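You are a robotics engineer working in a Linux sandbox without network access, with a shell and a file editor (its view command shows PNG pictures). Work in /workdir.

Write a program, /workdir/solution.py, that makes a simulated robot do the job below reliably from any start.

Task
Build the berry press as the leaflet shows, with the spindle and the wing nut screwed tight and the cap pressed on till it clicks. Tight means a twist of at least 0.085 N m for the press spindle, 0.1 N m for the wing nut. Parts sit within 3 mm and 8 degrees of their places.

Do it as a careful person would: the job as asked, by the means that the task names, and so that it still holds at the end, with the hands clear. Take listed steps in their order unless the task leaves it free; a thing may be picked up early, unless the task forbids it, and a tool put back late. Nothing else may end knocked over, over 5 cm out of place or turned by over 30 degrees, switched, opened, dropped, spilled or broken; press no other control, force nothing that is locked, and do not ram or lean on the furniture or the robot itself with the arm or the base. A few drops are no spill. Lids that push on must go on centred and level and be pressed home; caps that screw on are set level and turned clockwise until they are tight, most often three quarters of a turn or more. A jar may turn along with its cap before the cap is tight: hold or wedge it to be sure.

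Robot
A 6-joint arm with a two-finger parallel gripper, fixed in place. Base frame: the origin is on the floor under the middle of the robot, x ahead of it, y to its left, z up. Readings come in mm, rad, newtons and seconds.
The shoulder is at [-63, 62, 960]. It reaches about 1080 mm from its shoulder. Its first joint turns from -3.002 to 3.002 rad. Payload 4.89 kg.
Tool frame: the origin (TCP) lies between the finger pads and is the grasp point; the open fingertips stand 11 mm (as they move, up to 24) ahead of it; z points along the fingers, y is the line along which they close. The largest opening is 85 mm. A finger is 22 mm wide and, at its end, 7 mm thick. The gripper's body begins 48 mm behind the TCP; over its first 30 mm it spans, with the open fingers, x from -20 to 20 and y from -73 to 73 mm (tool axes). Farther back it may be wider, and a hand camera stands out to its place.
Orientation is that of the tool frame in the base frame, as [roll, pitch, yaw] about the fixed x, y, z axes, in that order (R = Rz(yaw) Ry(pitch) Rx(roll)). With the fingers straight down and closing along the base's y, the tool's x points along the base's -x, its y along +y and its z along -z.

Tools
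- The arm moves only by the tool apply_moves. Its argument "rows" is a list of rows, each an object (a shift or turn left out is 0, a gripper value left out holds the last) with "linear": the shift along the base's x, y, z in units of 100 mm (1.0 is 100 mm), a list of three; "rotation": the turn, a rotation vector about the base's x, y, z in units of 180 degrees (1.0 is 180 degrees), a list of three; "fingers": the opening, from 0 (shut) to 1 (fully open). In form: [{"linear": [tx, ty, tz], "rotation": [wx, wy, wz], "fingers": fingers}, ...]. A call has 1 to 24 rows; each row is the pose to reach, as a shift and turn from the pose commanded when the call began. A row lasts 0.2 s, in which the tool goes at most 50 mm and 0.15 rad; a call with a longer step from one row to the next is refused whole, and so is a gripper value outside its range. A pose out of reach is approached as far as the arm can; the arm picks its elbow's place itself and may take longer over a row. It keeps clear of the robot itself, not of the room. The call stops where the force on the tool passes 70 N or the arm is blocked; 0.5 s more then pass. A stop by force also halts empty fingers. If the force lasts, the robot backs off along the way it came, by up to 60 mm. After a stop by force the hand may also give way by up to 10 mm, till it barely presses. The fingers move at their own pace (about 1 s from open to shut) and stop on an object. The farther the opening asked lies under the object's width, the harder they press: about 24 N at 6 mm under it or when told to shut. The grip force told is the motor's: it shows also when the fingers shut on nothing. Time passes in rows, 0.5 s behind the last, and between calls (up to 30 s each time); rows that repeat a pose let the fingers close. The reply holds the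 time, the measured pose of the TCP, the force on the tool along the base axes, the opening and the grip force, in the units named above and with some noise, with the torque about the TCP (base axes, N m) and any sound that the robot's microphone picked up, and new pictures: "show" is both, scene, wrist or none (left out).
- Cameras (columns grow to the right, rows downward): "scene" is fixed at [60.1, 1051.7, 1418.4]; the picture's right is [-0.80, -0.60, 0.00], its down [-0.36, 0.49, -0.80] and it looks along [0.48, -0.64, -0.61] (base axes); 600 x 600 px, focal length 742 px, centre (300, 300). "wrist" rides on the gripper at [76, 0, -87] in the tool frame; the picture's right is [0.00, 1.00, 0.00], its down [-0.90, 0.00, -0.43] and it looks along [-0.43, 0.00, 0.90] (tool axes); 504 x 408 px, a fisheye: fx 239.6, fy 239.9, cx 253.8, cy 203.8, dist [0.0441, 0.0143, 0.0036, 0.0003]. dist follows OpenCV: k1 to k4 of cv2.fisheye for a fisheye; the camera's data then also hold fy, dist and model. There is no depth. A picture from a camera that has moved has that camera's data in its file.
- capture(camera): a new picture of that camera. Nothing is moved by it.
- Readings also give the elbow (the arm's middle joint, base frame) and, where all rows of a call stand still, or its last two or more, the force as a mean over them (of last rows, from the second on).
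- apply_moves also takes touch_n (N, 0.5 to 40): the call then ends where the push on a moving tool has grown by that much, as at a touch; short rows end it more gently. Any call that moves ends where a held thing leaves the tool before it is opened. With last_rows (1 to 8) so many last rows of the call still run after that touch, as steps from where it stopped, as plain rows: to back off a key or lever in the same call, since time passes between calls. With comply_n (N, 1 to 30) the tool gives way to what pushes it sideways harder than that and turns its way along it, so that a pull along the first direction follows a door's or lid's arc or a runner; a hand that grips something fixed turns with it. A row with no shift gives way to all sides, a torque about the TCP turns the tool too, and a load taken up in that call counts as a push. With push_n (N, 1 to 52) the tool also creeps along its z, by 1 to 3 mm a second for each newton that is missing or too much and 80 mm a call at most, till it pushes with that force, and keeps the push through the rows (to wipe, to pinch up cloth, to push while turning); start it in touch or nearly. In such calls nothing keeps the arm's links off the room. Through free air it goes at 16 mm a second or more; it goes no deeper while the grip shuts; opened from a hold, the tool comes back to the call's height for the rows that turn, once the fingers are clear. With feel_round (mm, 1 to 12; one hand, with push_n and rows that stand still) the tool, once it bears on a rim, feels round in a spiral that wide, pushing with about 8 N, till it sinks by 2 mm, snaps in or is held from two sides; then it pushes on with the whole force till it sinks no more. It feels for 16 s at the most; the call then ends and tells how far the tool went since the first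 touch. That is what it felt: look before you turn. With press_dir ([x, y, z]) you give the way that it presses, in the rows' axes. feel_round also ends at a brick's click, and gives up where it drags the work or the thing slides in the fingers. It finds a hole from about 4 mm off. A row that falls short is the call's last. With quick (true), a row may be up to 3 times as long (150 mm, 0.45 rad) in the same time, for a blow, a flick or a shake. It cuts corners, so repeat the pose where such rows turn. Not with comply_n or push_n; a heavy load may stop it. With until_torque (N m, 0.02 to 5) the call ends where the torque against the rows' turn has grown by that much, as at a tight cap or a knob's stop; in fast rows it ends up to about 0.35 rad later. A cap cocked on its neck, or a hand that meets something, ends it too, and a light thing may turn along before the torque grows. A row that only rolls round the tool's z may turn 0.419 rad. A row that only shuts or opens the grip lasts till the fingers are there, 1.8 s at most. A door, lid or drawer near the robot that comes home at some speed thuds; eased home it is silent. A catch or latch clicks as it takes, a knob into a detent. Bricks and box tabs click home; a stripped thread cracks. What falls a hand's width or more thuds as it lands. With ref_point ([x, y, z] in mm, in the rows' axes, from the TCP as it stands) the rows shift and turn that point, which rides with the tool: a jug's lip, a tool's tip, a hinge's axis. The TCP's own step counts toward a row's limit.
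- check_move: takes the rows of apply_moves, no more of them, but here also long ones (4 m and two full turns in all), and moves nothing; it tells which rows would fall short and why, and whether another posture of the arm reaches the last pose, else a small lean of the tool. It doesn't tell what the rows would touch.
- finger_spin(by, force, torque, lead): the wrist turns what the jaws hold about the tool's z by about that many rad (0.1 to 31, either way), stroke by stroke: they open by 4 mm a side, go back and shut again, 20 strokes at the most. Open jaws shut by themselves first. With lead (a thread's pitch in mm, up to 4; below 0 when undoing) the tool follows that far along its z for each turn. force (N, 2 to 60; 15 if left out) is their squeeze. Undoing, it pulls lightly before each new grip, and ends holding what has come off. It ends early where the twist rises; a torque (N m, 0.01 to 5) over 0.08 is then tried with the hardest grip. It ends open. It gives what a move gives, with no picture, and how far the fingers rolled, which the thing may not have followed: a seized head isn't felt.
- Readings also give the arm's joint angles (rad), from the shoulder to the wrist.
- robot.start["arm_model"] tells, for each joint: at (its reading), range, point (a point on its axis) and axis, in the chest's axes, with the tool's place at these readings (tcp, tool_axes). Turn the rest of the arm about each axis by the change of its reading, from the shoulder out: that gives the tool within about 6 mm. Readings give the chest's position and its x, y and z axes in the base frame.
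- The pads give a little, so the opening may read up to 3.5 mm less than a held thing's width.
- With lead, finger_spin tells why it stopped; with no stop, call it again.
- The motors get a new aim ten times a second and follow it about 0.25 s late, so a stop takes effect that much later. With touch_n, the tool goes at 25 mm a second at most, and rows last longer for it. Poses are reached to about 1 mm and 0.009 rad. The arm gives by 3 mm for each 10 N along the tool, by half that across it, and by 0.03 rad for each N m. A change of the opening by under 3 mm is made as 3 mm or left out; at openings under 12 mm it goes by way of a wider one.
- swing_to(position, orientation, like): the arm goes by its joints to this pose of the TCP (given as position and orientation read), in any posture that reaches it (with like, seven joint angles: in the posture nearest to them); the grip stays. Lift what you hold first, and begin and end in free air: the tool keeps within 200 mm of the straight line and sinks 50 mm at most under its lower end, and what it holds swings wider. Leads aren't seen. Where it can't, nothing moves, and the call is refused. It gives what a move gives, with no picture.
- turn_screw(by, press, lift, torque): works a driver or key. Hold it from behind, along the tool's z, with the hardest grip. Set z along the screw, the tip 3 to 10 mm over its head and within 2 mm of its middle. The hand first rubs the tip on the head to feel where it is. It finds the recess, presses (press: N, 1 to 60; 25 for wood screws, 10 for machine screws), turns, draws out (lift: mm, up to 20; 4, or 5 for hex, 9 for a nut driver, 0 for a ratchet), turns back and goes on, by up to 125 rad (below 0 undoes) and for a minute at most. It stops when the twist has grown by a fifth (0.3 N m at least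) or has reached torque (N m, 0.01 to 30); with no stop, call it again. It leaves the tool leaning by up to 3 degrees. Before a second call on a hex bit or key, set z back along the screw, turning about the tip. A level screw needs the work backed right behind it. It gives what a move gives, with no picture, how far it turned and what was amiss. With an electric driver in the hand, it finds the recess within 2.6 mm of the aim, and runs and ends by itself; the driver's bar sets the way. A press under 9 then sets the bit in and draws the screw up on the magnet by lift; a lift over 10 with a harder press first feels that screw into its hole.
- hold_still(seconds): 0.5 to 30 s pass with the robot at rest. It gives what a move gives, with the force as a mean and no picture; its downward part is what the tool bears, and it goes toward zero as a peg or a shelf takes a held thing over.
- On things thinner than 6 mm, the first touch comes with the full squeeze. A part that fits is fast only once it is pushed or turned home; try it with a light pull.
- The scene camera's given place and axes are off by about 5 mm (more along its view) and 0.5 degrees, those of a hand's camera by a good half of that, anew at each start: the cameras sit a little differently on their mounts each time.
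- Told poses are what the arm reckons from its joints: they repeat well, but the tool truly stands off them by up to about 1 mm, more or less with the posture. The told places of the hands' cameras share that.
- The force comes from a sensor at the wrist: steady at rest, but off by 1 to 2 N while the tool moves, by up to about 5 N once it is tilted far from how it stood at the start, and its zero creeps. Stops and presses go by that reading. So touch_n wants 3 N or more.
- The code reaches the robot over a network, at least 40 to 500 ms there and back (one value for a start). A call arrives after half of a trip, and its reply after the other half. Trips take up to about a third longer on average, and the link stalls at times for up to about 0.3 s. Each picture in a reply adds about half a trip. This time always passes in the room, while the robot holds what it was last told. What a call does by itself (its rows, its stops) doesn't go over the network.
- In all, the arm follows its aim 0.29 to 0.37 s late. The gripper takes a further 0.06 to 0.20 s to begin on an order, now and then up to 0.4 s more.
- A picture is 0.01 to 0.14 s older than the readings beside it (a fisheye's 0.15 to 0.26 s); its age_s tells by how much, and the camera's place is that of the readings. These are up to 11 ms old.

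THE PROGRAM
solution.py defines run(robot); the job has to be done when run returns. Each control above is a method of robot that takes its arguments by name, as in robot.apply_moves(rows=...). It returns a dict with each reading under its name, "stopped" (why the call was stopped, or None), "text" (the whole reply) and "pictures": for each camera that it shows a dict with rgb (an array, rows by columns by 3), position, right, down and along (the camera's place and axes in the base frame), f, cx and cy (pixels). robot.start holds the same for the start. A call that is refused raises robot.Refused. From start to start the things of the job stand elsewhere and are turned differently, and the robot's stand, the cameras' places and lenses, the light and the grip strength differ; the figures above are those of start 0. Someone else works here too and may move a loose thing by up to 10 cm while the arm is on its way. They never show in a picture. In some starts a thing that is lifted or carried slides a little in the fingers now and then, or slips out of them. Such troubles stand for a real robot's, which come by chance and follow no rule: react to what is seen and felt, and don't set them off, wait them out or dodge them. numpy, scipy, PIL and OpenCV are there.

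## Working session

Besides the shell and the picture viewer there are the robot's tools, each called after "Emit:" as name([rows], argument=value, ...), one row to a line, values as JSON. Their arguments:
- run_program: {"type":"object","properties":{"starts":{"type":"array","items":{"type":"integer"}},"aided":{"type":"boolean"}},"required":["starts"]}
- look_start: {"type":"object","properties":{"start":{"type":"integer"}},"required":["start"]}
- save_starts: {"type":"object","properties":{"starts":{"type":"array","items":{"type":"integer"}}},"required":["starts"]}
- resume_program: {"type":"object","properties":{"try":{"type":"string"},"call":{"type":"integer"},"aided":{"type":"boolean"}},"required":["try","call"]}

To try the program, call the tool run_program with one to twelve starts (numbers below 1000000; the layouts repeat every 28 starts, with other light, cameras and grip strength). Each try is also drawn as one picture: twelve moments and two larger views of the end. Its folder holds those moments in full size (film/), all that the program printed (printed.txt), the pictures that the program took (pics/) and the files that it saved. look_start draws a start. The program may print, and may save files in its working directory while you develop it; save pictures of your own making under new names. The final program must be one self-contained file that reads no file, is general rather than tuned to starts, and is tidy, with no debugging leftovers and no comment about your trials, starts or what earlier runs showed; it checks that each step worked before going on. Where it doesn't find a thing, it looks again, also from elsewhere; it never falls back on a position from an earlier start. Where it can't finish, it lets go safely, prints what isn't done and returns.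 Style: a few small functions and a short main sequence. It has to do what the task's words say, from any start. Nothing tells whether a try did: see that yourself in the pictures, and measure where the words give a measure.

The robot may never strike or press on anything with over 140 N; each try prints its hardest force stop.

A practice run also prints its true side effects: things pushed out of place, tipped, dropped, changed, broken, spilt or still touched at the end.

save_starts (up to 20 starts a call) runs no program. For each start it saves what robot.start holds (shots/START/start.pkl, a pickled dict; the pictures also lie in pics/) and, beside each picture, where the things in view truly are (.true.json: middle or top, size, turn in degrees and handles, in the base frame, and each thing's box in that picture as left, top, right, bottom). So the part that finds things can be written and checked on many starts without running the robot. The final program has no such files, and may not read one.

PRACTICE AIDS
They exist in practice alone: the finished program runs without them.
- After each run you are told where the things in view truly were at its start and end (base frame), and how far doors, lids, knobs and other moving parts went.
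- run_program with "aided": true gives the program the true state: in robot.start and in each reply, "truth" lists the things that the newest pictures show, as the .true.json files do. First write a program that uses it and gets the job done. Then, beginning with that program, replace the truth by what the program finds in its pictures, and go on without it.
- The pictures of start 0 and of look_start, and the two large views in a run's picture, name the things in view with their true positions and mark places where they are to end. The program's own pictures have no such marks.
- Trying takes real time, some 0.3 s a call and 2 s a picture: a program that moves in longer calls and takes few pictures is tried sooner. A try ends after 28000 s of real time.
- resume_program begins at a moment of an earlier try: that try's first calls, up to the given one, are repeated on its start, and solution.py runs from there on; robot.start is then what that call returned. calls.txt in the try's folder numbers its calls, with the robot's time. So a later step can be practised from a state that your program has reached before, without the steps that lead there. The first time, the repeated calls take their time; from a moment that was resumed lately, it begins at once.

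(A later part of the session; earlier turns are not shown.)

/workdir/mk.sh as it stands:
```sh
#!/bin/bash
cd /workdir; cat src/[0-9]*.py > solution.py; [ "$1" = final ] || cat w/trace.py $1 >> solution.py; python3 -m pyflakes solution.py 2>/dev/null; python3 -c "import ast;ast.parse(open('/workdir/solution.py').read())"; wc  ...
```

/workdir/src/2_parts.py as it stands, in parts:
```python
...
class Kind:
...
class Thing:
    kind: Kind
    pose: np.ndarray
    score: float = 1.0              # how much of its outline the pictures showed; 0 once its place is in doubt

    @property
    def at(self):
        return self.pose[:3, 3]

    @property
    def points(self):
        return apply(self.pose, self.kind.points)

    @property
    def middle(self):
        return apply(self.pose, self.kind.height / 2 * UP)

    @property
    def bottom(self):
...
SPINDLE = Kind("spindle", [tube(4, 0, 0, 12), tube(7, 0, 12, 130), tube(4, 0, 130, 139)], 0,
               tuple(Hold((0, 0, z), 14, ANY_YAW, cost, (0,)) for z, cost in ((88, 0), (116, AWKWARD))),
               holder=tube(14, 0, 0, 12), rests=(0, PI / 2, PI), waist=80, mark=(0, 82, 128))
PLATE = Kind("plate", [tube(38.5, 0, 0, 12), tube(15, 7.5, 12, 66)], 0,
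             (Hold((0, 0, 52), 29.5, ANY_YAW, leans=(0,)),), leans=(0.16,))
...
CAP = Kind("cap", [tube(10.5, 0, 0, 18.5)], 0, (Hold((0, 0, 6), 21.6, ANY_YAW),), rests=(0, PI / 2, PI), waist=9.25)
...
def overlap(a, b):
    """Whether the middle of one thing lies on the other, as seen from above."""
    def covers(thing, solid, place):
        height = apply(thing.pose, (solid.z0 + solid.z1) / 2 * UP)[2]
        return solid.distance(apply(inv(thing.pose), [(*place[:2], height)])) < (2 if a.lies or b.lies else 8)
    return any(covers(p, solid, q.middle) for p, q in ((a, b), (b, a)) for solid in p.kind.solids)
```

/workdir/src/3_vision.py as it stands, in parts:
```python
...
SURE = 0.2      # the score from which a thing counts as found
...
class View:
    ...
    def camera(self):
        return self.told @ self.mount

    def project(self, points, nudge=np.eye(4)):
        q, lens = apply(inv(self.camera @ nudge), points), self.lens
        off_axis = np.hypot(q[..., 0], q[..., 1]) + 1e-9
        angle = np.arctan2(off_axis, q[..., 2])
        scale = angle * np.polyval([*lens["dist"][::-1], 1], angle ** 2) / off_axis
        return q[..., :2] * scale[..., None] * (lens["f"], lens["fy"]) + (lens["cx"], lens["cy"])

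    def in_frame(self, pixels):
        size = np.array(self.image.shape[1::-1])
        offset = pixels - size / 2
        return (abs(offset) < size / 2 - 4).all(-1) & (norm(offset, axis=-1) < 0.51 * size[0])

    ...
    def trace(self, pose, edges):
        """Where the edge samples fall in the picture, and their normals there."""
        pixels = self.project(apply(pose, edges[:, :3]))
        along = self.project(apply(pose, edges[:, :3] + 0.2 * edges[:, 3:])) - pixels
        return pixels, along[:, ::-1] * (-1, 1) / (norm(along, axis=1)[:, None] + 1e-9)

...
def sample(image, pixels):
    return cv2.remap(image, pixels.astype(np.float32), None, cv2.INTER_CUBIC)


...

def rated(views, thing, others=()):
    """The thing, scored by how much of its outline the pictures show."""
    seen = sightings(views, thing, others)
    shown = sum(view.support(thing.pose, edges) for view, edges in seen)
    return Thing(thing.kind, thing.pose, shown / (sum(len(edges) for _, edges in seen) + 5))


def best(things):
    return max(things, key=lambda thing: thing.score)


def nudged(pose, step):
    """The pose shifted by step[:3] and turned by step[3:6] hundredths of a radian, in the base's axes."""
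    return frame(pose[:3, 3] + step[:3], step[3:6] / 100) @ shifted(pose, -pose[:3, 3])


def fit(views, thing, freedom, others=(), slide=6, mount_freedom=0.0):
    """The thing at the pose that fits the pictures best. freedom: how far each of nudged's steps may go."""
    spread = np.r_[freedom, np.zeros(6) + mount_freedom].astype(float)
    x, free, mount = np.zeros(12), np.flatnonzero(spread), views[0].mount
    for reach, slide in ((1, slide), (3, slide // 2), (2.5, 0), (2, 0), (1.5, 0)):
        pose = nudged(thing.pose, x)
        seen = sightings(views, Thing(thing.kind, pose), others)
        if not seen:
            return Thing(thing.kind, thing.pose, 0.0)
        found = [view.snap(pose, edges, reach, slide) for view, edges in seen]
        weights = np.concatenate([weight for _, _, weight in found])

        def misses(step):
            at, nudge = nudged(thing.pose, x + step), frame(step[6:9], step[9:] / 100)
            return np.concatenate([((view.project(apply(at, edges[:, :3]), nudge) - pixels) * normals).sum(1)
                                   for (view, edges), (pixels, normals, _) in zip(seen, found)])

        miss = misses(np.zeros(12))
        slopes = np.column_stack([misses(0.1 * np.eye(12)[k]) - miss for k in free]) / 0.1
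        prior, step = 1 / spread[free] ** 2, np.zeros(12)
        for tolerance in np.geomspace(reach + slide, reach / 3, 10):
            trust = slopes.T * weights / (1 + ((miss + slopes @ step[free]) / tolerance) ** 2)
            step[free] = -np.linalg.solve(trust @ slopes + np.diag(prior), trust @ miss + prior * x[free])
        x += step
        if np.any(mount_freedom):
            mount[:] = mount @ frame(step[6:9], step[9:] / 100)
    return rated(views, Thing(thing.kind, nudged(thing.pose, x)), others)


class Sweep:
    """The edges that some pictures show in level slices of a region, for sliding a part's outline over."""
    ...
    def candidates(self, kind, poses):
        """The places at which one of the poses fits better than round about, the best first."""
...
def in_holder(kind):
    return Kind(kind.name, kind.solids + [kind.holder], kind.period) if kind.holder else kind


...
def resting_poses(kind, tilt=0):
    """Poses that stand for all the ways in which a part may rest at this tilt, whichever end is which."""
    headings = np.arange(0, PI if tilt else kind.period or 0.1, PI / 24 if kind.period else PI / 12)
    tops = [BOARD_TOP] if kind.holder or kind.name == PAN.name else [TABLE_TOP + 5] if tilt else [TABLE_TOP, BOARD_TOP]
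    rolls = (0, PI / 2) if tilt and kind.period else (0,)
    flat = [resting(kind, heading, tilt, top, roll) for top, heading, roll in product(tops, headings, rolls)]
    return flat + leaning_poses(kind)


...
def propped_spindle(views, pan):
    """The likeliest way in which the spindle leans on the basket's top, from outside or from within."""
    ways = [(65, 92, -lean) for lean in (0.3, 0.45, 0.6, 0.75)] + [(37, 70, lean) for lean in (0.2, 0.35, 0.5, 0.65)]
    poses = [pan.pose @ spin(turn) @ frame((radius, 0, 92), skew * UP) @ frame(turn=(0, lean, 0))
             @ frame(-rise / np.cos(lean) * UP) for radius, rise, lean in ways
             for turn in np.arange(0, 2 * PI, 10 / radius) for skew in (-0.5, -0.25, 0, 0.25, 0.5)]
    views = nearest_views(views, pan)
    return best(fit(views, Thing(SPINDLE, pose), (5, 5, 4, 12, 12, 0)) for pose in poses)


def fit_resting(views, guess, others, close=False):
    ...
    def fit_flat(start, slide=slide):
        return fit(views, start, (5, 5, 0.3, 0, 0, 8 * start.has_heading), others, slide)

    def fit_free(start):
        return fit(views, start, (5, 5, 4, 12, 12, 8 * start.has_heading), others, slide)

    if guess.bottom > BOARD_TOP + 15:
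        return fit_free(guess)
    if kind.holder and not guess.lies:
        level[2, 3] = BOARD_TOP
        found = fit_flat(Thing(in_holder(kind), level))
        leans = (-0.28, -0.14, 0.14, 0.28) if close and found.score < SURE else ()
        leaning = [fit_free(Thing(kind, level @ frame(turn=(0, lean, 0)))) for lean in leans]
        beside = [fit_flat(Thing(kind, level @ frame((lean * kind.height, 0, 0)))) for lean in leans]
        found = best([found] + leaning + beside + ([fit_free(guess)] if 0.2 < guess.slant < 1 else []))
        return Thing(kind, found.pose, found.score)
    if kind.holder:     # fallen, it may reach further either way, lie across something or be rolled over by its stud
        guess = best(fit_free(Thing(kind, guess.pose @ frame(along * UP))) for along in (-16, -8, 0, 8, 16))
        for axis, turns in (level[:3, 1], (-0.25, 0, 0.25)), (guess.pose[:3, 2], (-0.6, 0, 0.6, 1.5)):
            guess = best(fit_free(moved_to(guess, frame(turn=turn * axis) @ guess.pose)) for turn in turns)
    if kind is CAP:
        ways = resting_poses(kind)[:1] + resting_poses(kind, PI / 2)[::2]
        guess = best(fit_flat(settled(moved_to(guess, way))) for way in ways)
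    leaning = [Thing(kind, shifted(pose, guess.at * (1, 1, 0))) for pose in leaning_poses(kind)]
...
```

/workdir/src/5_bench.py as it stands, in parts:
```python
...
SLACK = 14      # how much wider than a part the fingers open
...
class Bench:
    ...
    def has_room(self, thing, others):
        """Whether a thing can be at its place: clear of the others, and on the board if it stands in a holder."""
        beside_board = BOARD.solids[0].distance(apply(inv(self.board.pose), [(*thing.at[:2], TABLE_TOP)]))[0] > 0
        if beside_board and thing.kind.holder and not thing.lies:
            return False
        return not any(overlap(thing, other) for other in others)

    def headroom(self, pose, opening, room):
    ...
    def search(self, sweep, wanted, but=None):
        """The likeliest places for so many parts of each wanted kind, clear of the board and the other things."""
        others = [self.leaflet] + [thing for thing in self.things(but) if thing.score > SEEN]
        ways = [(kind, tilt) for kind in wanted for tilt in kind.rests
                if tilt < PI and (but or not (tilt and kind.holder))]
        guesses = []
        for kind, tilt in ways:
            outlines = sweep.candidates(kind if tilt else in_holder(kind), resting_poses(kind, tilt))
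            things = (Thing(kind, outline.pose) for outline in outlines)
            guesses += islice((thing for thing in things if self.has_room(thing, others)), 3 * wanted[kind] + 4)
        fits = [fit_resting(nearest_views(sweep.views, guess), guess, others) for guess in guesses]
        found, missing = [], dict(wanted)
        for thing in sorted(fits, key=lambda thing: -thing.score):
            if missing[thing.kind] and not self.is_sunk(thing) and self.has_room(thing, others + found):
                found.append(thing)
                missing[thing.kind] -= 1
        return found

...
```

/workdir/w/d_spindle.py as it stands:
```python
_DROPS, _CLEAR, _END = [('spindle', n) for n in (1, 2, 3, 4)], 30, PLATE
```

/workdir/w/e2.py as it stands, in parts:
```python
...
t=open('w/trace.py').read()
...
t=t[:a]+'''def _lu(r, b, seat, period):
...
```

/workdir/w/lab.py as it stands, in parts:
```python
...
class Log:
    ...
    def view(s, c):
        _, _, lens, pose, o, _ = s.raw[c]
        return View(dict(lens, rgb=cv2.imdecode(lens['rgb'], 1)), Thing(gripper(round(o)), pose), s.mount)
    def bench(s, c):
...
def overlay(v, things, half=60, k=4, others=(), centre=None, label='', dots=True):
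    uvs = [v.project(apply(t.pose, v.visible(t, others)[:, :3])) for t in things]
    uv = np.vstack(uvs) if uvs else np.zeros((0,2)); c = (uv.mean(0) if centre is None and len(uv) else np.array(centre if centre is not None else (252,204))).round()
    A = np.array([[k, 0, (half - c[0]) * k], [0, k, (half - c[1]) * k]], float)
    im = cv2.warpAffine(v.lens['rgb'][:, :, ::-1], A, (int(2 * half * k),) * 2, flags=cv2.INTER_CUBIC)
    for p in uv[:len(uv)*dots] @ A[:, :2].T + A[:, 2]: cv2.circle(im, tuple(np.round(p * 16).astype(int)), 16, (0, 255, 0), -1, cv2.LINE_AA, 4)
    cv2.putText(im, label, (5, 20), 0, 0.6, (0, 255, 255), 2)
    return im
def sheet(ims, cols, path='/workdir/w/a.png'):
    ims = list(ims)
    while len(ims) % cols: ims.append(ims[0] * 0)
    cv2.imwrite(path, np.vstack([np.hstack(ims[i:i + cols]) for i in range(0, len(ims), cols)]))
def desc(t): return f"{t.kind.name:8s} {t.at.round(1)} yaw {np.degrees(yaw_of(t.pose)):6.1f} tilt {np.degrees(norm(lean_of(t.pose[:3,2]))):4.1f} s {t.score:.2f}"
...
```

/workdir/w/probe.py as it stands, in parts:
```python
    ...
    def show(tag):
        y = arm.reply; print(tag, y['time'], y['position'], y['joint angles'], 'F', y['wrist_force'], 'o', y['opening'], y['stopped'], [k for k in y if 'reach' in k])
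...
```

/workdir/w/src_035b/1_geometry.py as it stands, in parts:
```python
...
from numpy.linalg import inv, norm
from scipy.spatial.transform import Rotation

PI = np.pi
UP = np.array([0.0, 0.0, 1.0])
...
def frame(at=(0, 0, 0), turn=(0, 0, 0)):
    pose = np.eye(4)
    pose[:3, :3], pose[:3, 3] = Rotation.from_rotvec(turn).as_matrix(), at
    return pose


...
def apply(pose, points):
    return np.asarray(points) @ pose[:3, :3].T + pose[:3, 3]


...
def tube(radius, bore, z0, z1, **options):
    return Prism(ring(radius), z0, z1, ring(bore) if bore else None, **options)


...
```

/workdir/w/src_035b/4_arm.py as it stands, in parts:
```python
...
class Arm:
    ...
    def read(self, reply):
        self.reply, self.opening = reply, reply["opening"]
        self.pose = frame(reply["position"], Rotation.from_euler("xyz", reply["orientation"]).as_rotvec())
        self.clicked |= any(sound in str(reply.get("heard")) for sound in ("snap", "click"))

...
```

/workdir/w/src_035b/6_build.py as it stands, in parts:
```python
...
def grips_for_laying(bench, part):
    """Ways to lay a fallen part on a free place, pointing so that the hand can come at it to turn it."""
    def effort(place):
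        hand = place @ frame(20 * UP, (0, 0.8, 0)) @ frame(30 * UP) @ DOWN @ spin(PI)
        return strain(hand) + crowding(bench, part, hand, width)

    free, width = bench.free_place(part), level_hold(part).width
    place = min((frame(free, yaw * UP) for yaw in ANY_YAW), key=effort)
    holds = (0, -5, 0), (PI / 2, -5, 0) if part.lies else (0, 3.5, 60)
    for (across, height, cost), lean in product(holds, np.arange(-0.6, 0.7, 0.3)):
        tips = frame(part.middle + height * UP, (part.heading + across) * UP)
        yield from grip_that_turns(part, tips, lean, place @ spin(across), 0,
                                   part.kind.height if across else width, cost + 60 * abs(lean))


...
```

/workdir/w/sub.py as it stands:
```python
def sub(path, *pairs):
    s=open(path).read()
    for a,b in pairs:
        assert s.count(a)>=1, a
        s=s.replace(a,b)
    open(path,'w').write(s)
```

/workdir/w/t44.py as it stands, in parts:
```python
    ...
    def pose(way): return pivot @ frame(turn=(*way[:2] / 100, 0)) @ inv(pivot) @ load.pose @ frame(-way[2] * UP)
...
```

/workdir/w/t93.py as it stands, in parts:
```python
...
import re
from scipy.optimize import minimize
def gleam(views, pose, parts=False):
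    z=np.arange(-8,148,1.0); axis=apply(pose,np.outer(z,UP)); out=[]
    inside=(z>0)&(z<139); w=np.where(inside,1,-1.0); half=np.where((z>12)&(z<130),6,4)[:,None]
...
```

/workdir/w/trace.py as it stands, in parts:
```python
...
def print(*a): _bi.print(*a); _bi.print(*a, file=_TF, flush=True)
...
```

View /workdir/w/a.png

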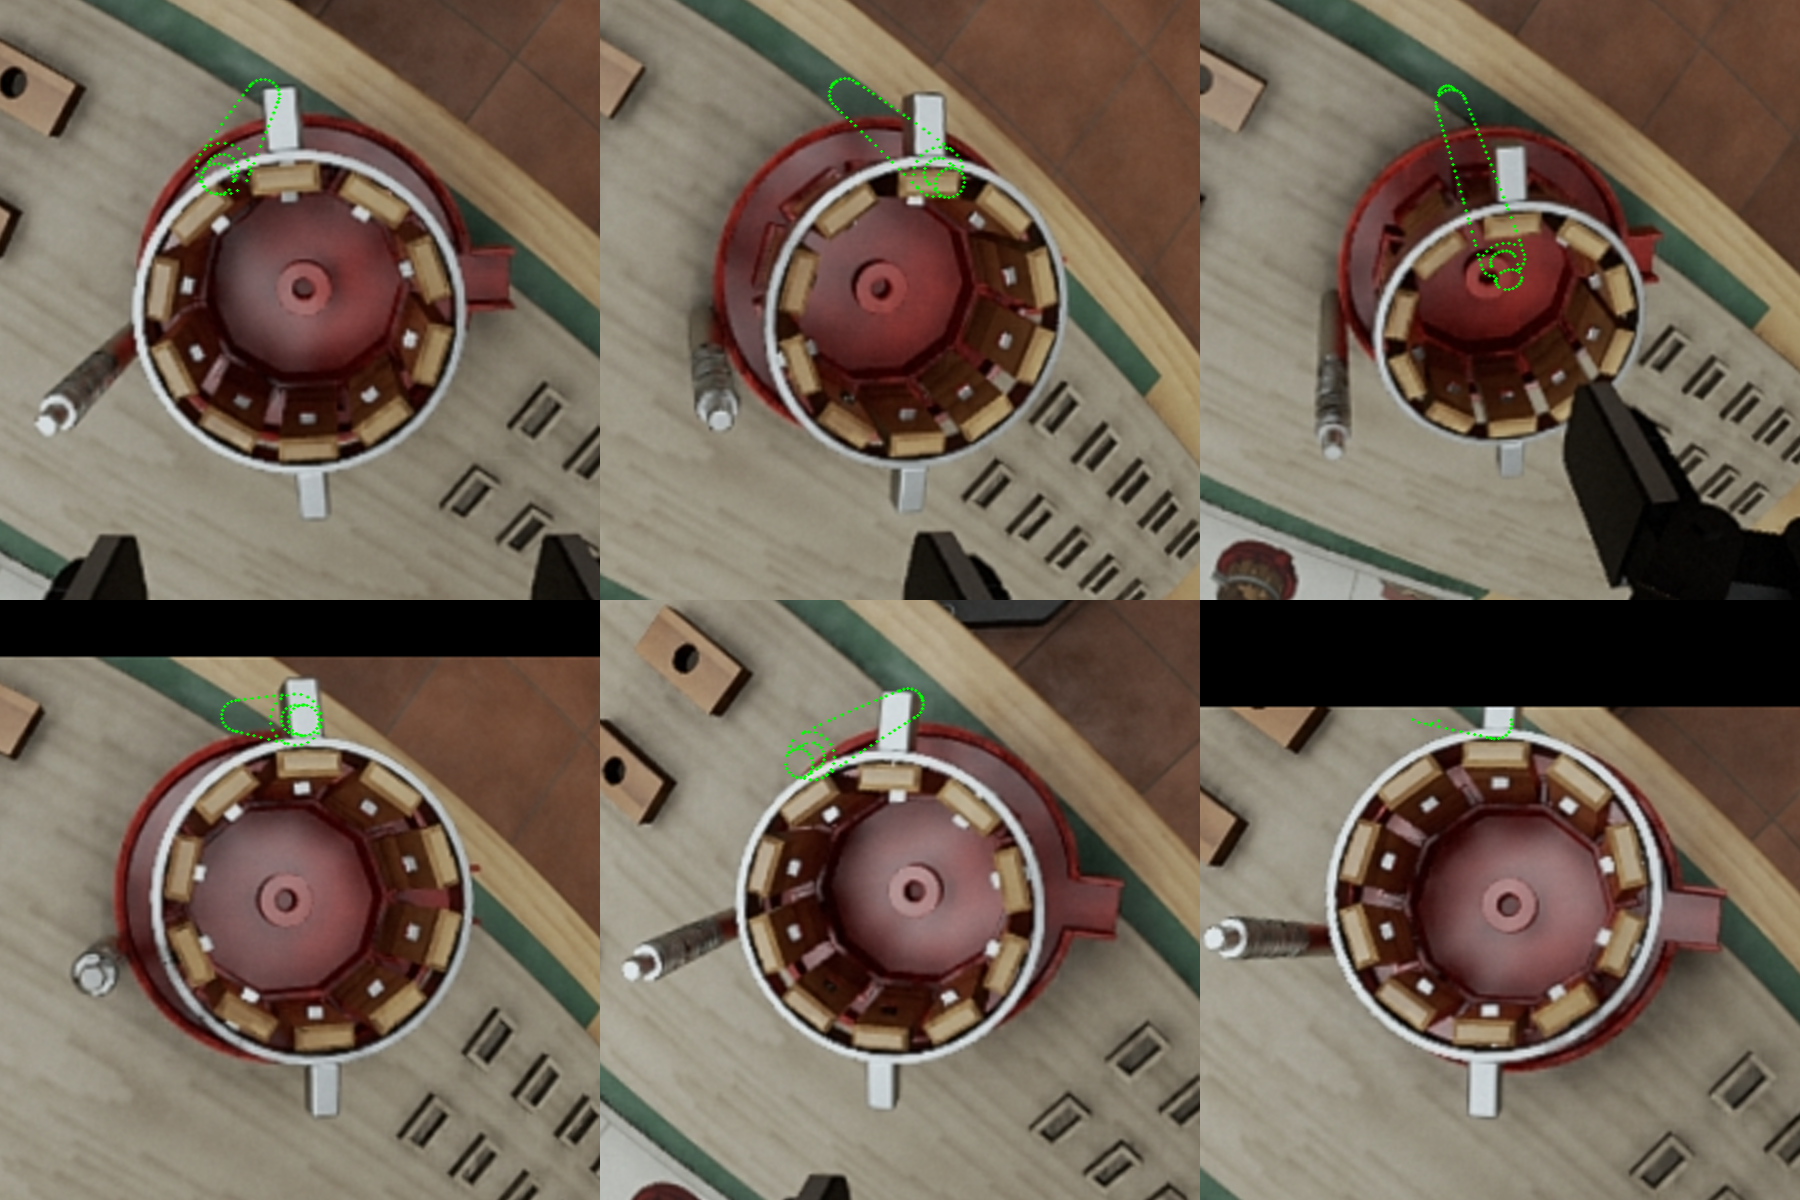

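```bash
cd /workdir/w && cat > e1.py <<'E'
from sub import sub
sub('/workdir/src/1_geometry.py', ("from scipy.spatial.transform import Rotation\n", "from scipy.optimize import minimize\nfrom scipy.spatial.transform import Rotation\n"))
sub('/workdir/src/2_parts.py',
 ("PLATE = Kind(", "HIGHLIGHT = Kind(\"highlight\", [tube(3.5, 0, 0, 139)])   # all that shows well of the spindle when it lies\nPLATE = Kind("),
 ("""    @property
    def heading(self):""", """    @property
    def gleams(self):
        return self.kind is SPINDLE and self.lies

    @property
    def heading(self):"""))
sub('/workdir/src/3_vision.py',
 ('''def rated(views, thing, others=()):
    """The thing, scored by how much of its outline the pictures show."""
''', '''def highlight(view, pose):
    """How well a picture shows a bright line between darker flanks all along the spindle, and not past its ends."""
    along = np.arange(-8.0, 148)
    axis, across = apply(pose, np.outer(along, UP)), np.cross(pose[:3, 2], pose[:3, 3] - view.camera[:3, 3])
    flank = np.outer(np.where(abs(along - 71) < 59, 6, 4), across / norm(across))
    pixels = view.project([axis - flank, axis, axis + flank])
    left, middle, right = sample(view.image, pixels).mean(2)
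    ridge = np.tanh((middle - np.maximum(left, right)) / 40) * view.in_frame(pixels[1])
    return 0.5 * np.mean(ridge * np.sign(69.5 - abs(along - 69.5)))


def rated(views, thing, others=()):
    """The thing, scored by how much of its outline the pictures show."""
    if thing.gleams:
        return Thing(thing.kind, thing.pose, np.mean([highlight(view, thing.pose) for view in views]))
'''),
 ('''def fit(views, thing, freedom, others=(), slide=6, mount_freedom=0.0):
    """The thing at the pose that fits the pictures best. freedom: how far each of nudged's steps may go."""
''', '''def fit_highlight(views, thing, freedom):
    def placed(x):
        middle = frame(thing.kind.height / 2 * UP)
        return rated(views, Thing(thing.kind, nudged(thing.pose @ middle, x * freedom) @ inv(middle)))

    options = dict(initial_simplex=np.eye(7, 6, -1), xatol=0.02, fatol=5e-4)
    return placed(minimize(lambda x: x @ x / 1e3 - placed(x).score, np.zeros(6), method="Nelder-Mead", options=options).x)


def fit(views, thing, freedom, others=(), slide=6, mount_freedom=0.0):
    """The thing at the pose that fits the pictures best. freedom: how far each of nudged's steps may go."""
    if thing.gleams:
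        return fit_highlight(views, thing, freedom)
'''),
 ("PI / 24 if kind.period else PI / 12)", "PI / 12 if kind is CAP else PI / 24)"),
 ('''    """The likeliest way in which the spindle leans on the basket's top, from outside or from within."""
    ways = [(65, 92, -lean) for lean in (0.3, 0.45, 0.6, 0.75)] + [(37, 70, lean) for lean in (0.2, 0.35, 0.5, 0.65)]
''', '''    """The likeliest way in which the spindle stands against the pan or leans on the basket, outside it or within."""
    outside = [(82, 92, 0)] + [(65, 92, -lean) for lean in (0.3, 0.45, 0.6, 0.75)]
    ways = outside + [(37, 70, lean) for lean in (0.2, 0.35, 0.5, 0.65)]
'''),
 ('''        leans = (-0.28, -0.14, 0.14, 0.28) if close and found.score < SURE else ()
        leaning = [fit_free(Thing(kind, level @ frame(turn=(0, lean, 0)))) for lean in leans]
        beside = [fit_flat(Thing(kind, level @ frame((lean * kind.height, 0, 0)))) for lean in leans]
        found = best([found] + leaning + beside + ([fit_free(guess)] if 0.2 < guess.slant < 1 else []))
''', '''        if close and found.score < SURE:
            leans = -0.28, -0.14, 0.14, 0.28
            leaning = [fit_free(Thing(kind, level @ frame(turn=(0, lean, 0)))) for lean in leans]
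            beside = [fit_flat(Thing(kind, level @ frame((lean * kind.height, 0, 0)))) for lean in leans]
            found = best([found, fit_free(guess)] + leaning + beside)
'''))
sub('/workdir/src/5_bench.py',
 ("            outlines = sweep.candidates(kind if tilt else in_holder(kind), resting_poses(kind, tilt))\n",
  "            shape = in_holder(kind) if not tilt else HIGHLIGHT if kind is SPINDLE else kind\n            outlines = sweep.candidates(shape, resting_poses(kind, tilt))\n"))
sub('/workdir/src/6_build.py',
 ("    holds = (0, -5, 0), (PI / 2, -5, 0) if part.lies else (0, 3.5, 60)\n",
  "    holds = [(0, -5, 0), (PI / 2, -5, 0) if part.lies else (0, 3.5, 60)][:1 + (part.kind.height + SLACK < 85)]\n"))
E
python3 e1.py && cat > t95.py <<'E'
from lab import *
import re
ims=[]
for s in (170,173,178,185,186,188,191,182):
    L=Log(f'036_start{s}')
    tr=open(f'../runs/036_start{s}/trace.txt').read()
    c0=int(re.findall(r'c(\d+)\] FAULT',tr)[-1])
    ids=[c for c in L.ids if c>c0][2:6]
    b=L.bench(ids[0]); sp=[t for t in b.loose if t.kind is SPINDLE][0]
    views=[L.view(c) for c in ids]
    t0=time.time()
    F=b.search(Sweep(views,sp.at[:2]-150, sp.at[:2]+150),{SPINDLE:3},sp)
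    if s==191: F=sorted(F+[propped_spindle(views,b.pan)],key=lambda f:-f.score)
    print('==',s,'drop',sp.at.round(),round(time.time()-t0,1))
    for f in F: print('  ',desc(f),f.middle.round())
    f=F[0]; v=max(views,key=lambda v:rated([v],f).score)
    ims.append(overlay(v,[f],80,3,label=f'{s} {f.score:.2f}'))
sheet(ims,4)
E
python3 t95.py
```

```text
== 170 drop [593. 475. 750.] 18.6
   spindle  [461.9 334.2 750. ] yaw    0.0 tilt  0.0 s 0.20 [462. 334. 820.]
   spindle  [522.  349.9 749.9] yaw    0.0 tilt  0.0 s 0.17 [522. 350. 819.]
   spindle  [488.  353.2 750. ] yaw    0.0 tilt  0.0 s 0.09 [488. 353. 819.]
== 173 drop [570. 343. 750.] 19.8
   spindle  [460.  298.9 756.9] yaw  -31.9 tilt 90.0 s 0.32 [519. 262. 757.]
   spindle  [663.2 472.5 756.9] yaw  -92.0 tilt 90.0 s 0.08 [661. 403. 757.]
   spindle  [425.4 365.9 696.4] yaw  145.6 tilt 47.2 s 0.06 [430. 417. 744.]
== 178 drop [602. 303. 750.] 20.7
   spindle  [425.5 283.3 768.8] yaw   10.6 tilt 95.5 s 0.36 [495. 288. 762.]
   spindle  [609.  282.9 750. ] yaw    0.0 tilt  0.0 s 0.05 [609. 283. 820.]
   spindle  [460.  241.1 750. ] yaw    0.0 tilt  0.0 s 0.04 [460. 241. 819.]
== 185 drop [660. 280. 750.] 20.1
   spindle  [785.  215.1 756.9] yaw  176.2 tilt 90.0 s 0.42 [716. 220. 757.]
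   spindle  [560.7 224.3 757. ] yaw   91.9 tilt 90.0 s 0.09 [558. 294. 757.]
   spindle  [567.3 149.8 757. ] yaw   94.3 tilt 90.0 s 0.09 [562. 219. 757.]
== 186 drop [555. 430. 750.] 18.9
   spindle  [470.4 487.1 756.9] yaw  -36.8 tilt 90.0 s 0.44 [526. 445. 757.]
   spindle  [482.6 298.8 750. ] yaw    0.0 tilt  0.0 s 0.06 [483. 299. 820.]
   spindle  [496.1 533.3 750. ] yaw    0.0 tilt  0.0 s 0.06 [496. 533. 819.]
== 188 drop [446. 431. 750.] 19.9
   spindle  [428.5 532.3 756.9] yaw  -66.6 tilt 90.0 s 0.45 [456. 469. 757.]
   spindle  [377.5 298.  750. ] yaw    0.0 tilt  0.0 s 0.08 [378. 298. 820.]
   spindle  [307.3 413.3 750. ] yaw    0.0 tilt  0.0 s 0.05 [307. 413. 819.]
== 191 drop [412. 405. 750.] 89.4
   spindle  [446.8 375.7 745.5] yaw  -29.5 tilt  0.8 s 0.25 [446. 375. 815.]
   spindle  [290.6 529.8 746.9] yaw  -91.5 tilt 90.0 s 0.09 [289. 460. 747.]
   spindle  [395.6 309.5 750. ] yaw    0.0 tilt  0.0 s 0.05 [396. 310. 820.]
   spindle  [295.2 335.2 767.7] yaw  101.7 tilt 92.7 s 0.05 [298. 405. 764.]
== 182 drop [454. 539. 750.] 19.7
   spindle  [529.3 375.4 768.8] yaw   80.6 tilt 89.1 s 0.43 [502. 439. 770.]
   spindle  [556.1 498.9 756.8] yaw   87.3 tilt 90.0 s 0.08 [559. 568. 757.]
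   spindle  [327.5 413.3 750. ] yaw    0.0 tilt  0.0 s 0.07 [328. 413. 820.]
```

View /workdir/w/a.png

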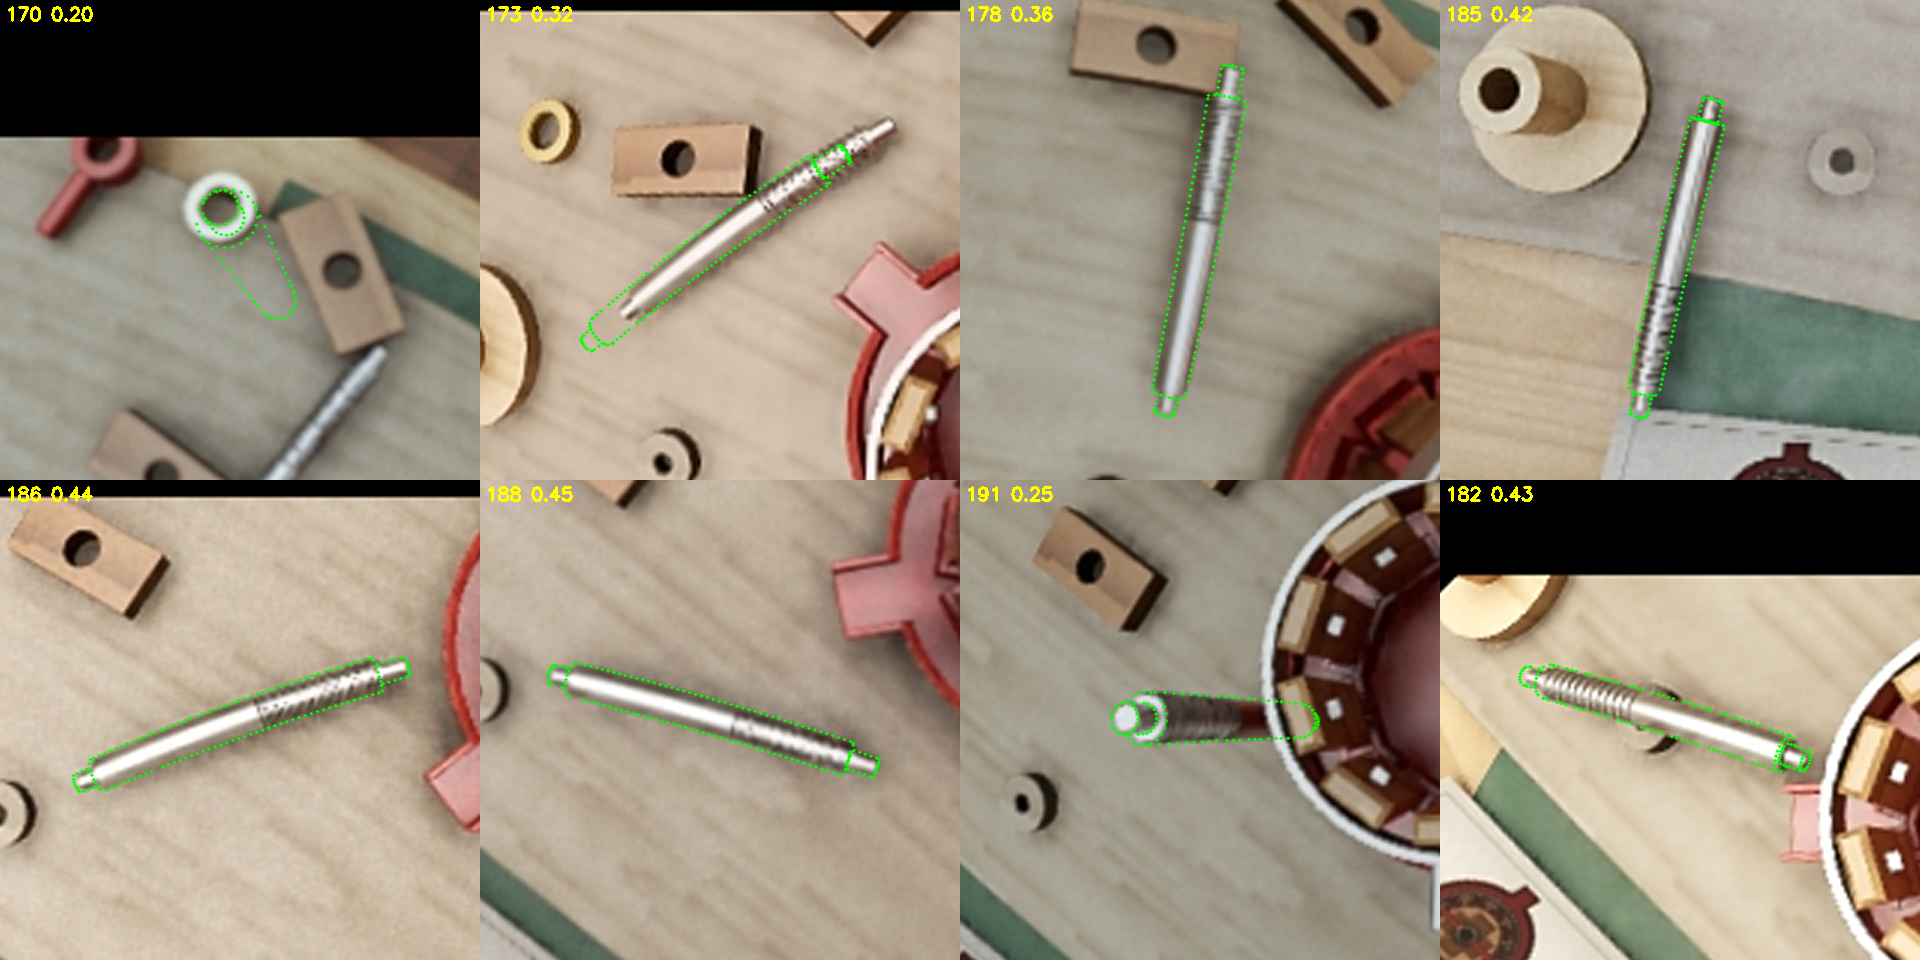

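```bash
cd /workdir/w && cat > e2.py <<'E'
from sub import sub
sub('/workdir/src/5_bench.py',
 ("        return not any(overlap(thing, other) for other in others)\n",
  "        return thing.gleams or not any(overlap(thing, other) for other in others)   # the spindle's fall shifts things\n"))
E
python3 e2.py; sed -i 's/for s in (170,173,178,185,186,188,191,182)/for s in (170,173,178,185)/' t95.py; python3 t95.py
```

```text
== 170 drop [593. 475. 750.] 19.6
   spindle  [458.6 378.3 757. ] yaw  -10.8 tilt 90.0 s 0.38 [527. 365. 757.]
   spindle  [459.3 378.4 756.9] yaw  -10.9 tilt 90.0 s 0.38 [528. 365. 757.]
   spindle  [459.3 378.4 756.9] yaw  -10.9 tilt 90.0 s 0.38 [528. 365. 757.]
== 173 drop [570. 343. 750.] 18.6
   spindle  [441.4 310.  756.9] yaw  -31.7 tilt 90.0 s 0.40 [501. 273. 757.]
   spindle  [700.9 330.6 747.1] yaw   89.8 tilt 90.0 s 0.10 [701. 400. 747.]
   spindle  [700.9 330.4 746.9] yaw   89.8 tilt 90.0 s 0.10 [701. 400. 747.]
== 178 drop [602. 303. 750.] 19.0
   spindle  [425.5 283.3 768.8] yaw   10.6 tilt 95.5 s 0.36 [495. 288. 762.]
   spindle  [425.5 283.3 768.8] yaw   95.0 tilt 95.5 s 0.36 [495. 288. 762.]
   spindle  [425.5 283.4 769. ] yaw  -26.5 tilt 95.7 s 0.36 [495. 288. 762.]
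== 185 drop [660. 280. 750.] 18.6
   spindle  [785.  215.1 756.9] yaw  176.2 tilt 90.0 s 0.42 [716. 220. 757.]
   spindle  [784.5 215.  757. ] yaw  176.3 tilt 90.0 s 0.42 [715. 220. 757.]
   spindle  [785.1 214.9 756.9] yaw  176.3 tilt 90.0 s 0.42 [716. 219. 757.]
```

```bash
cd /workdir && echo "_DROPS, _CLEAR, _END = [('spindle', n) for n in (1, 2, 3)], 30, None" > w/d_spindle.py && ./mk.sh "w/d_spindle.py w/drops3.py" && awk 'length>120' src/*.py
```

```text
1492 solution.py
    return placed(minimize(lambda x: x @ x / 1e3 - placed(x).score, np.zeros(6), method="Nelder-Mead", options=options).x)
```

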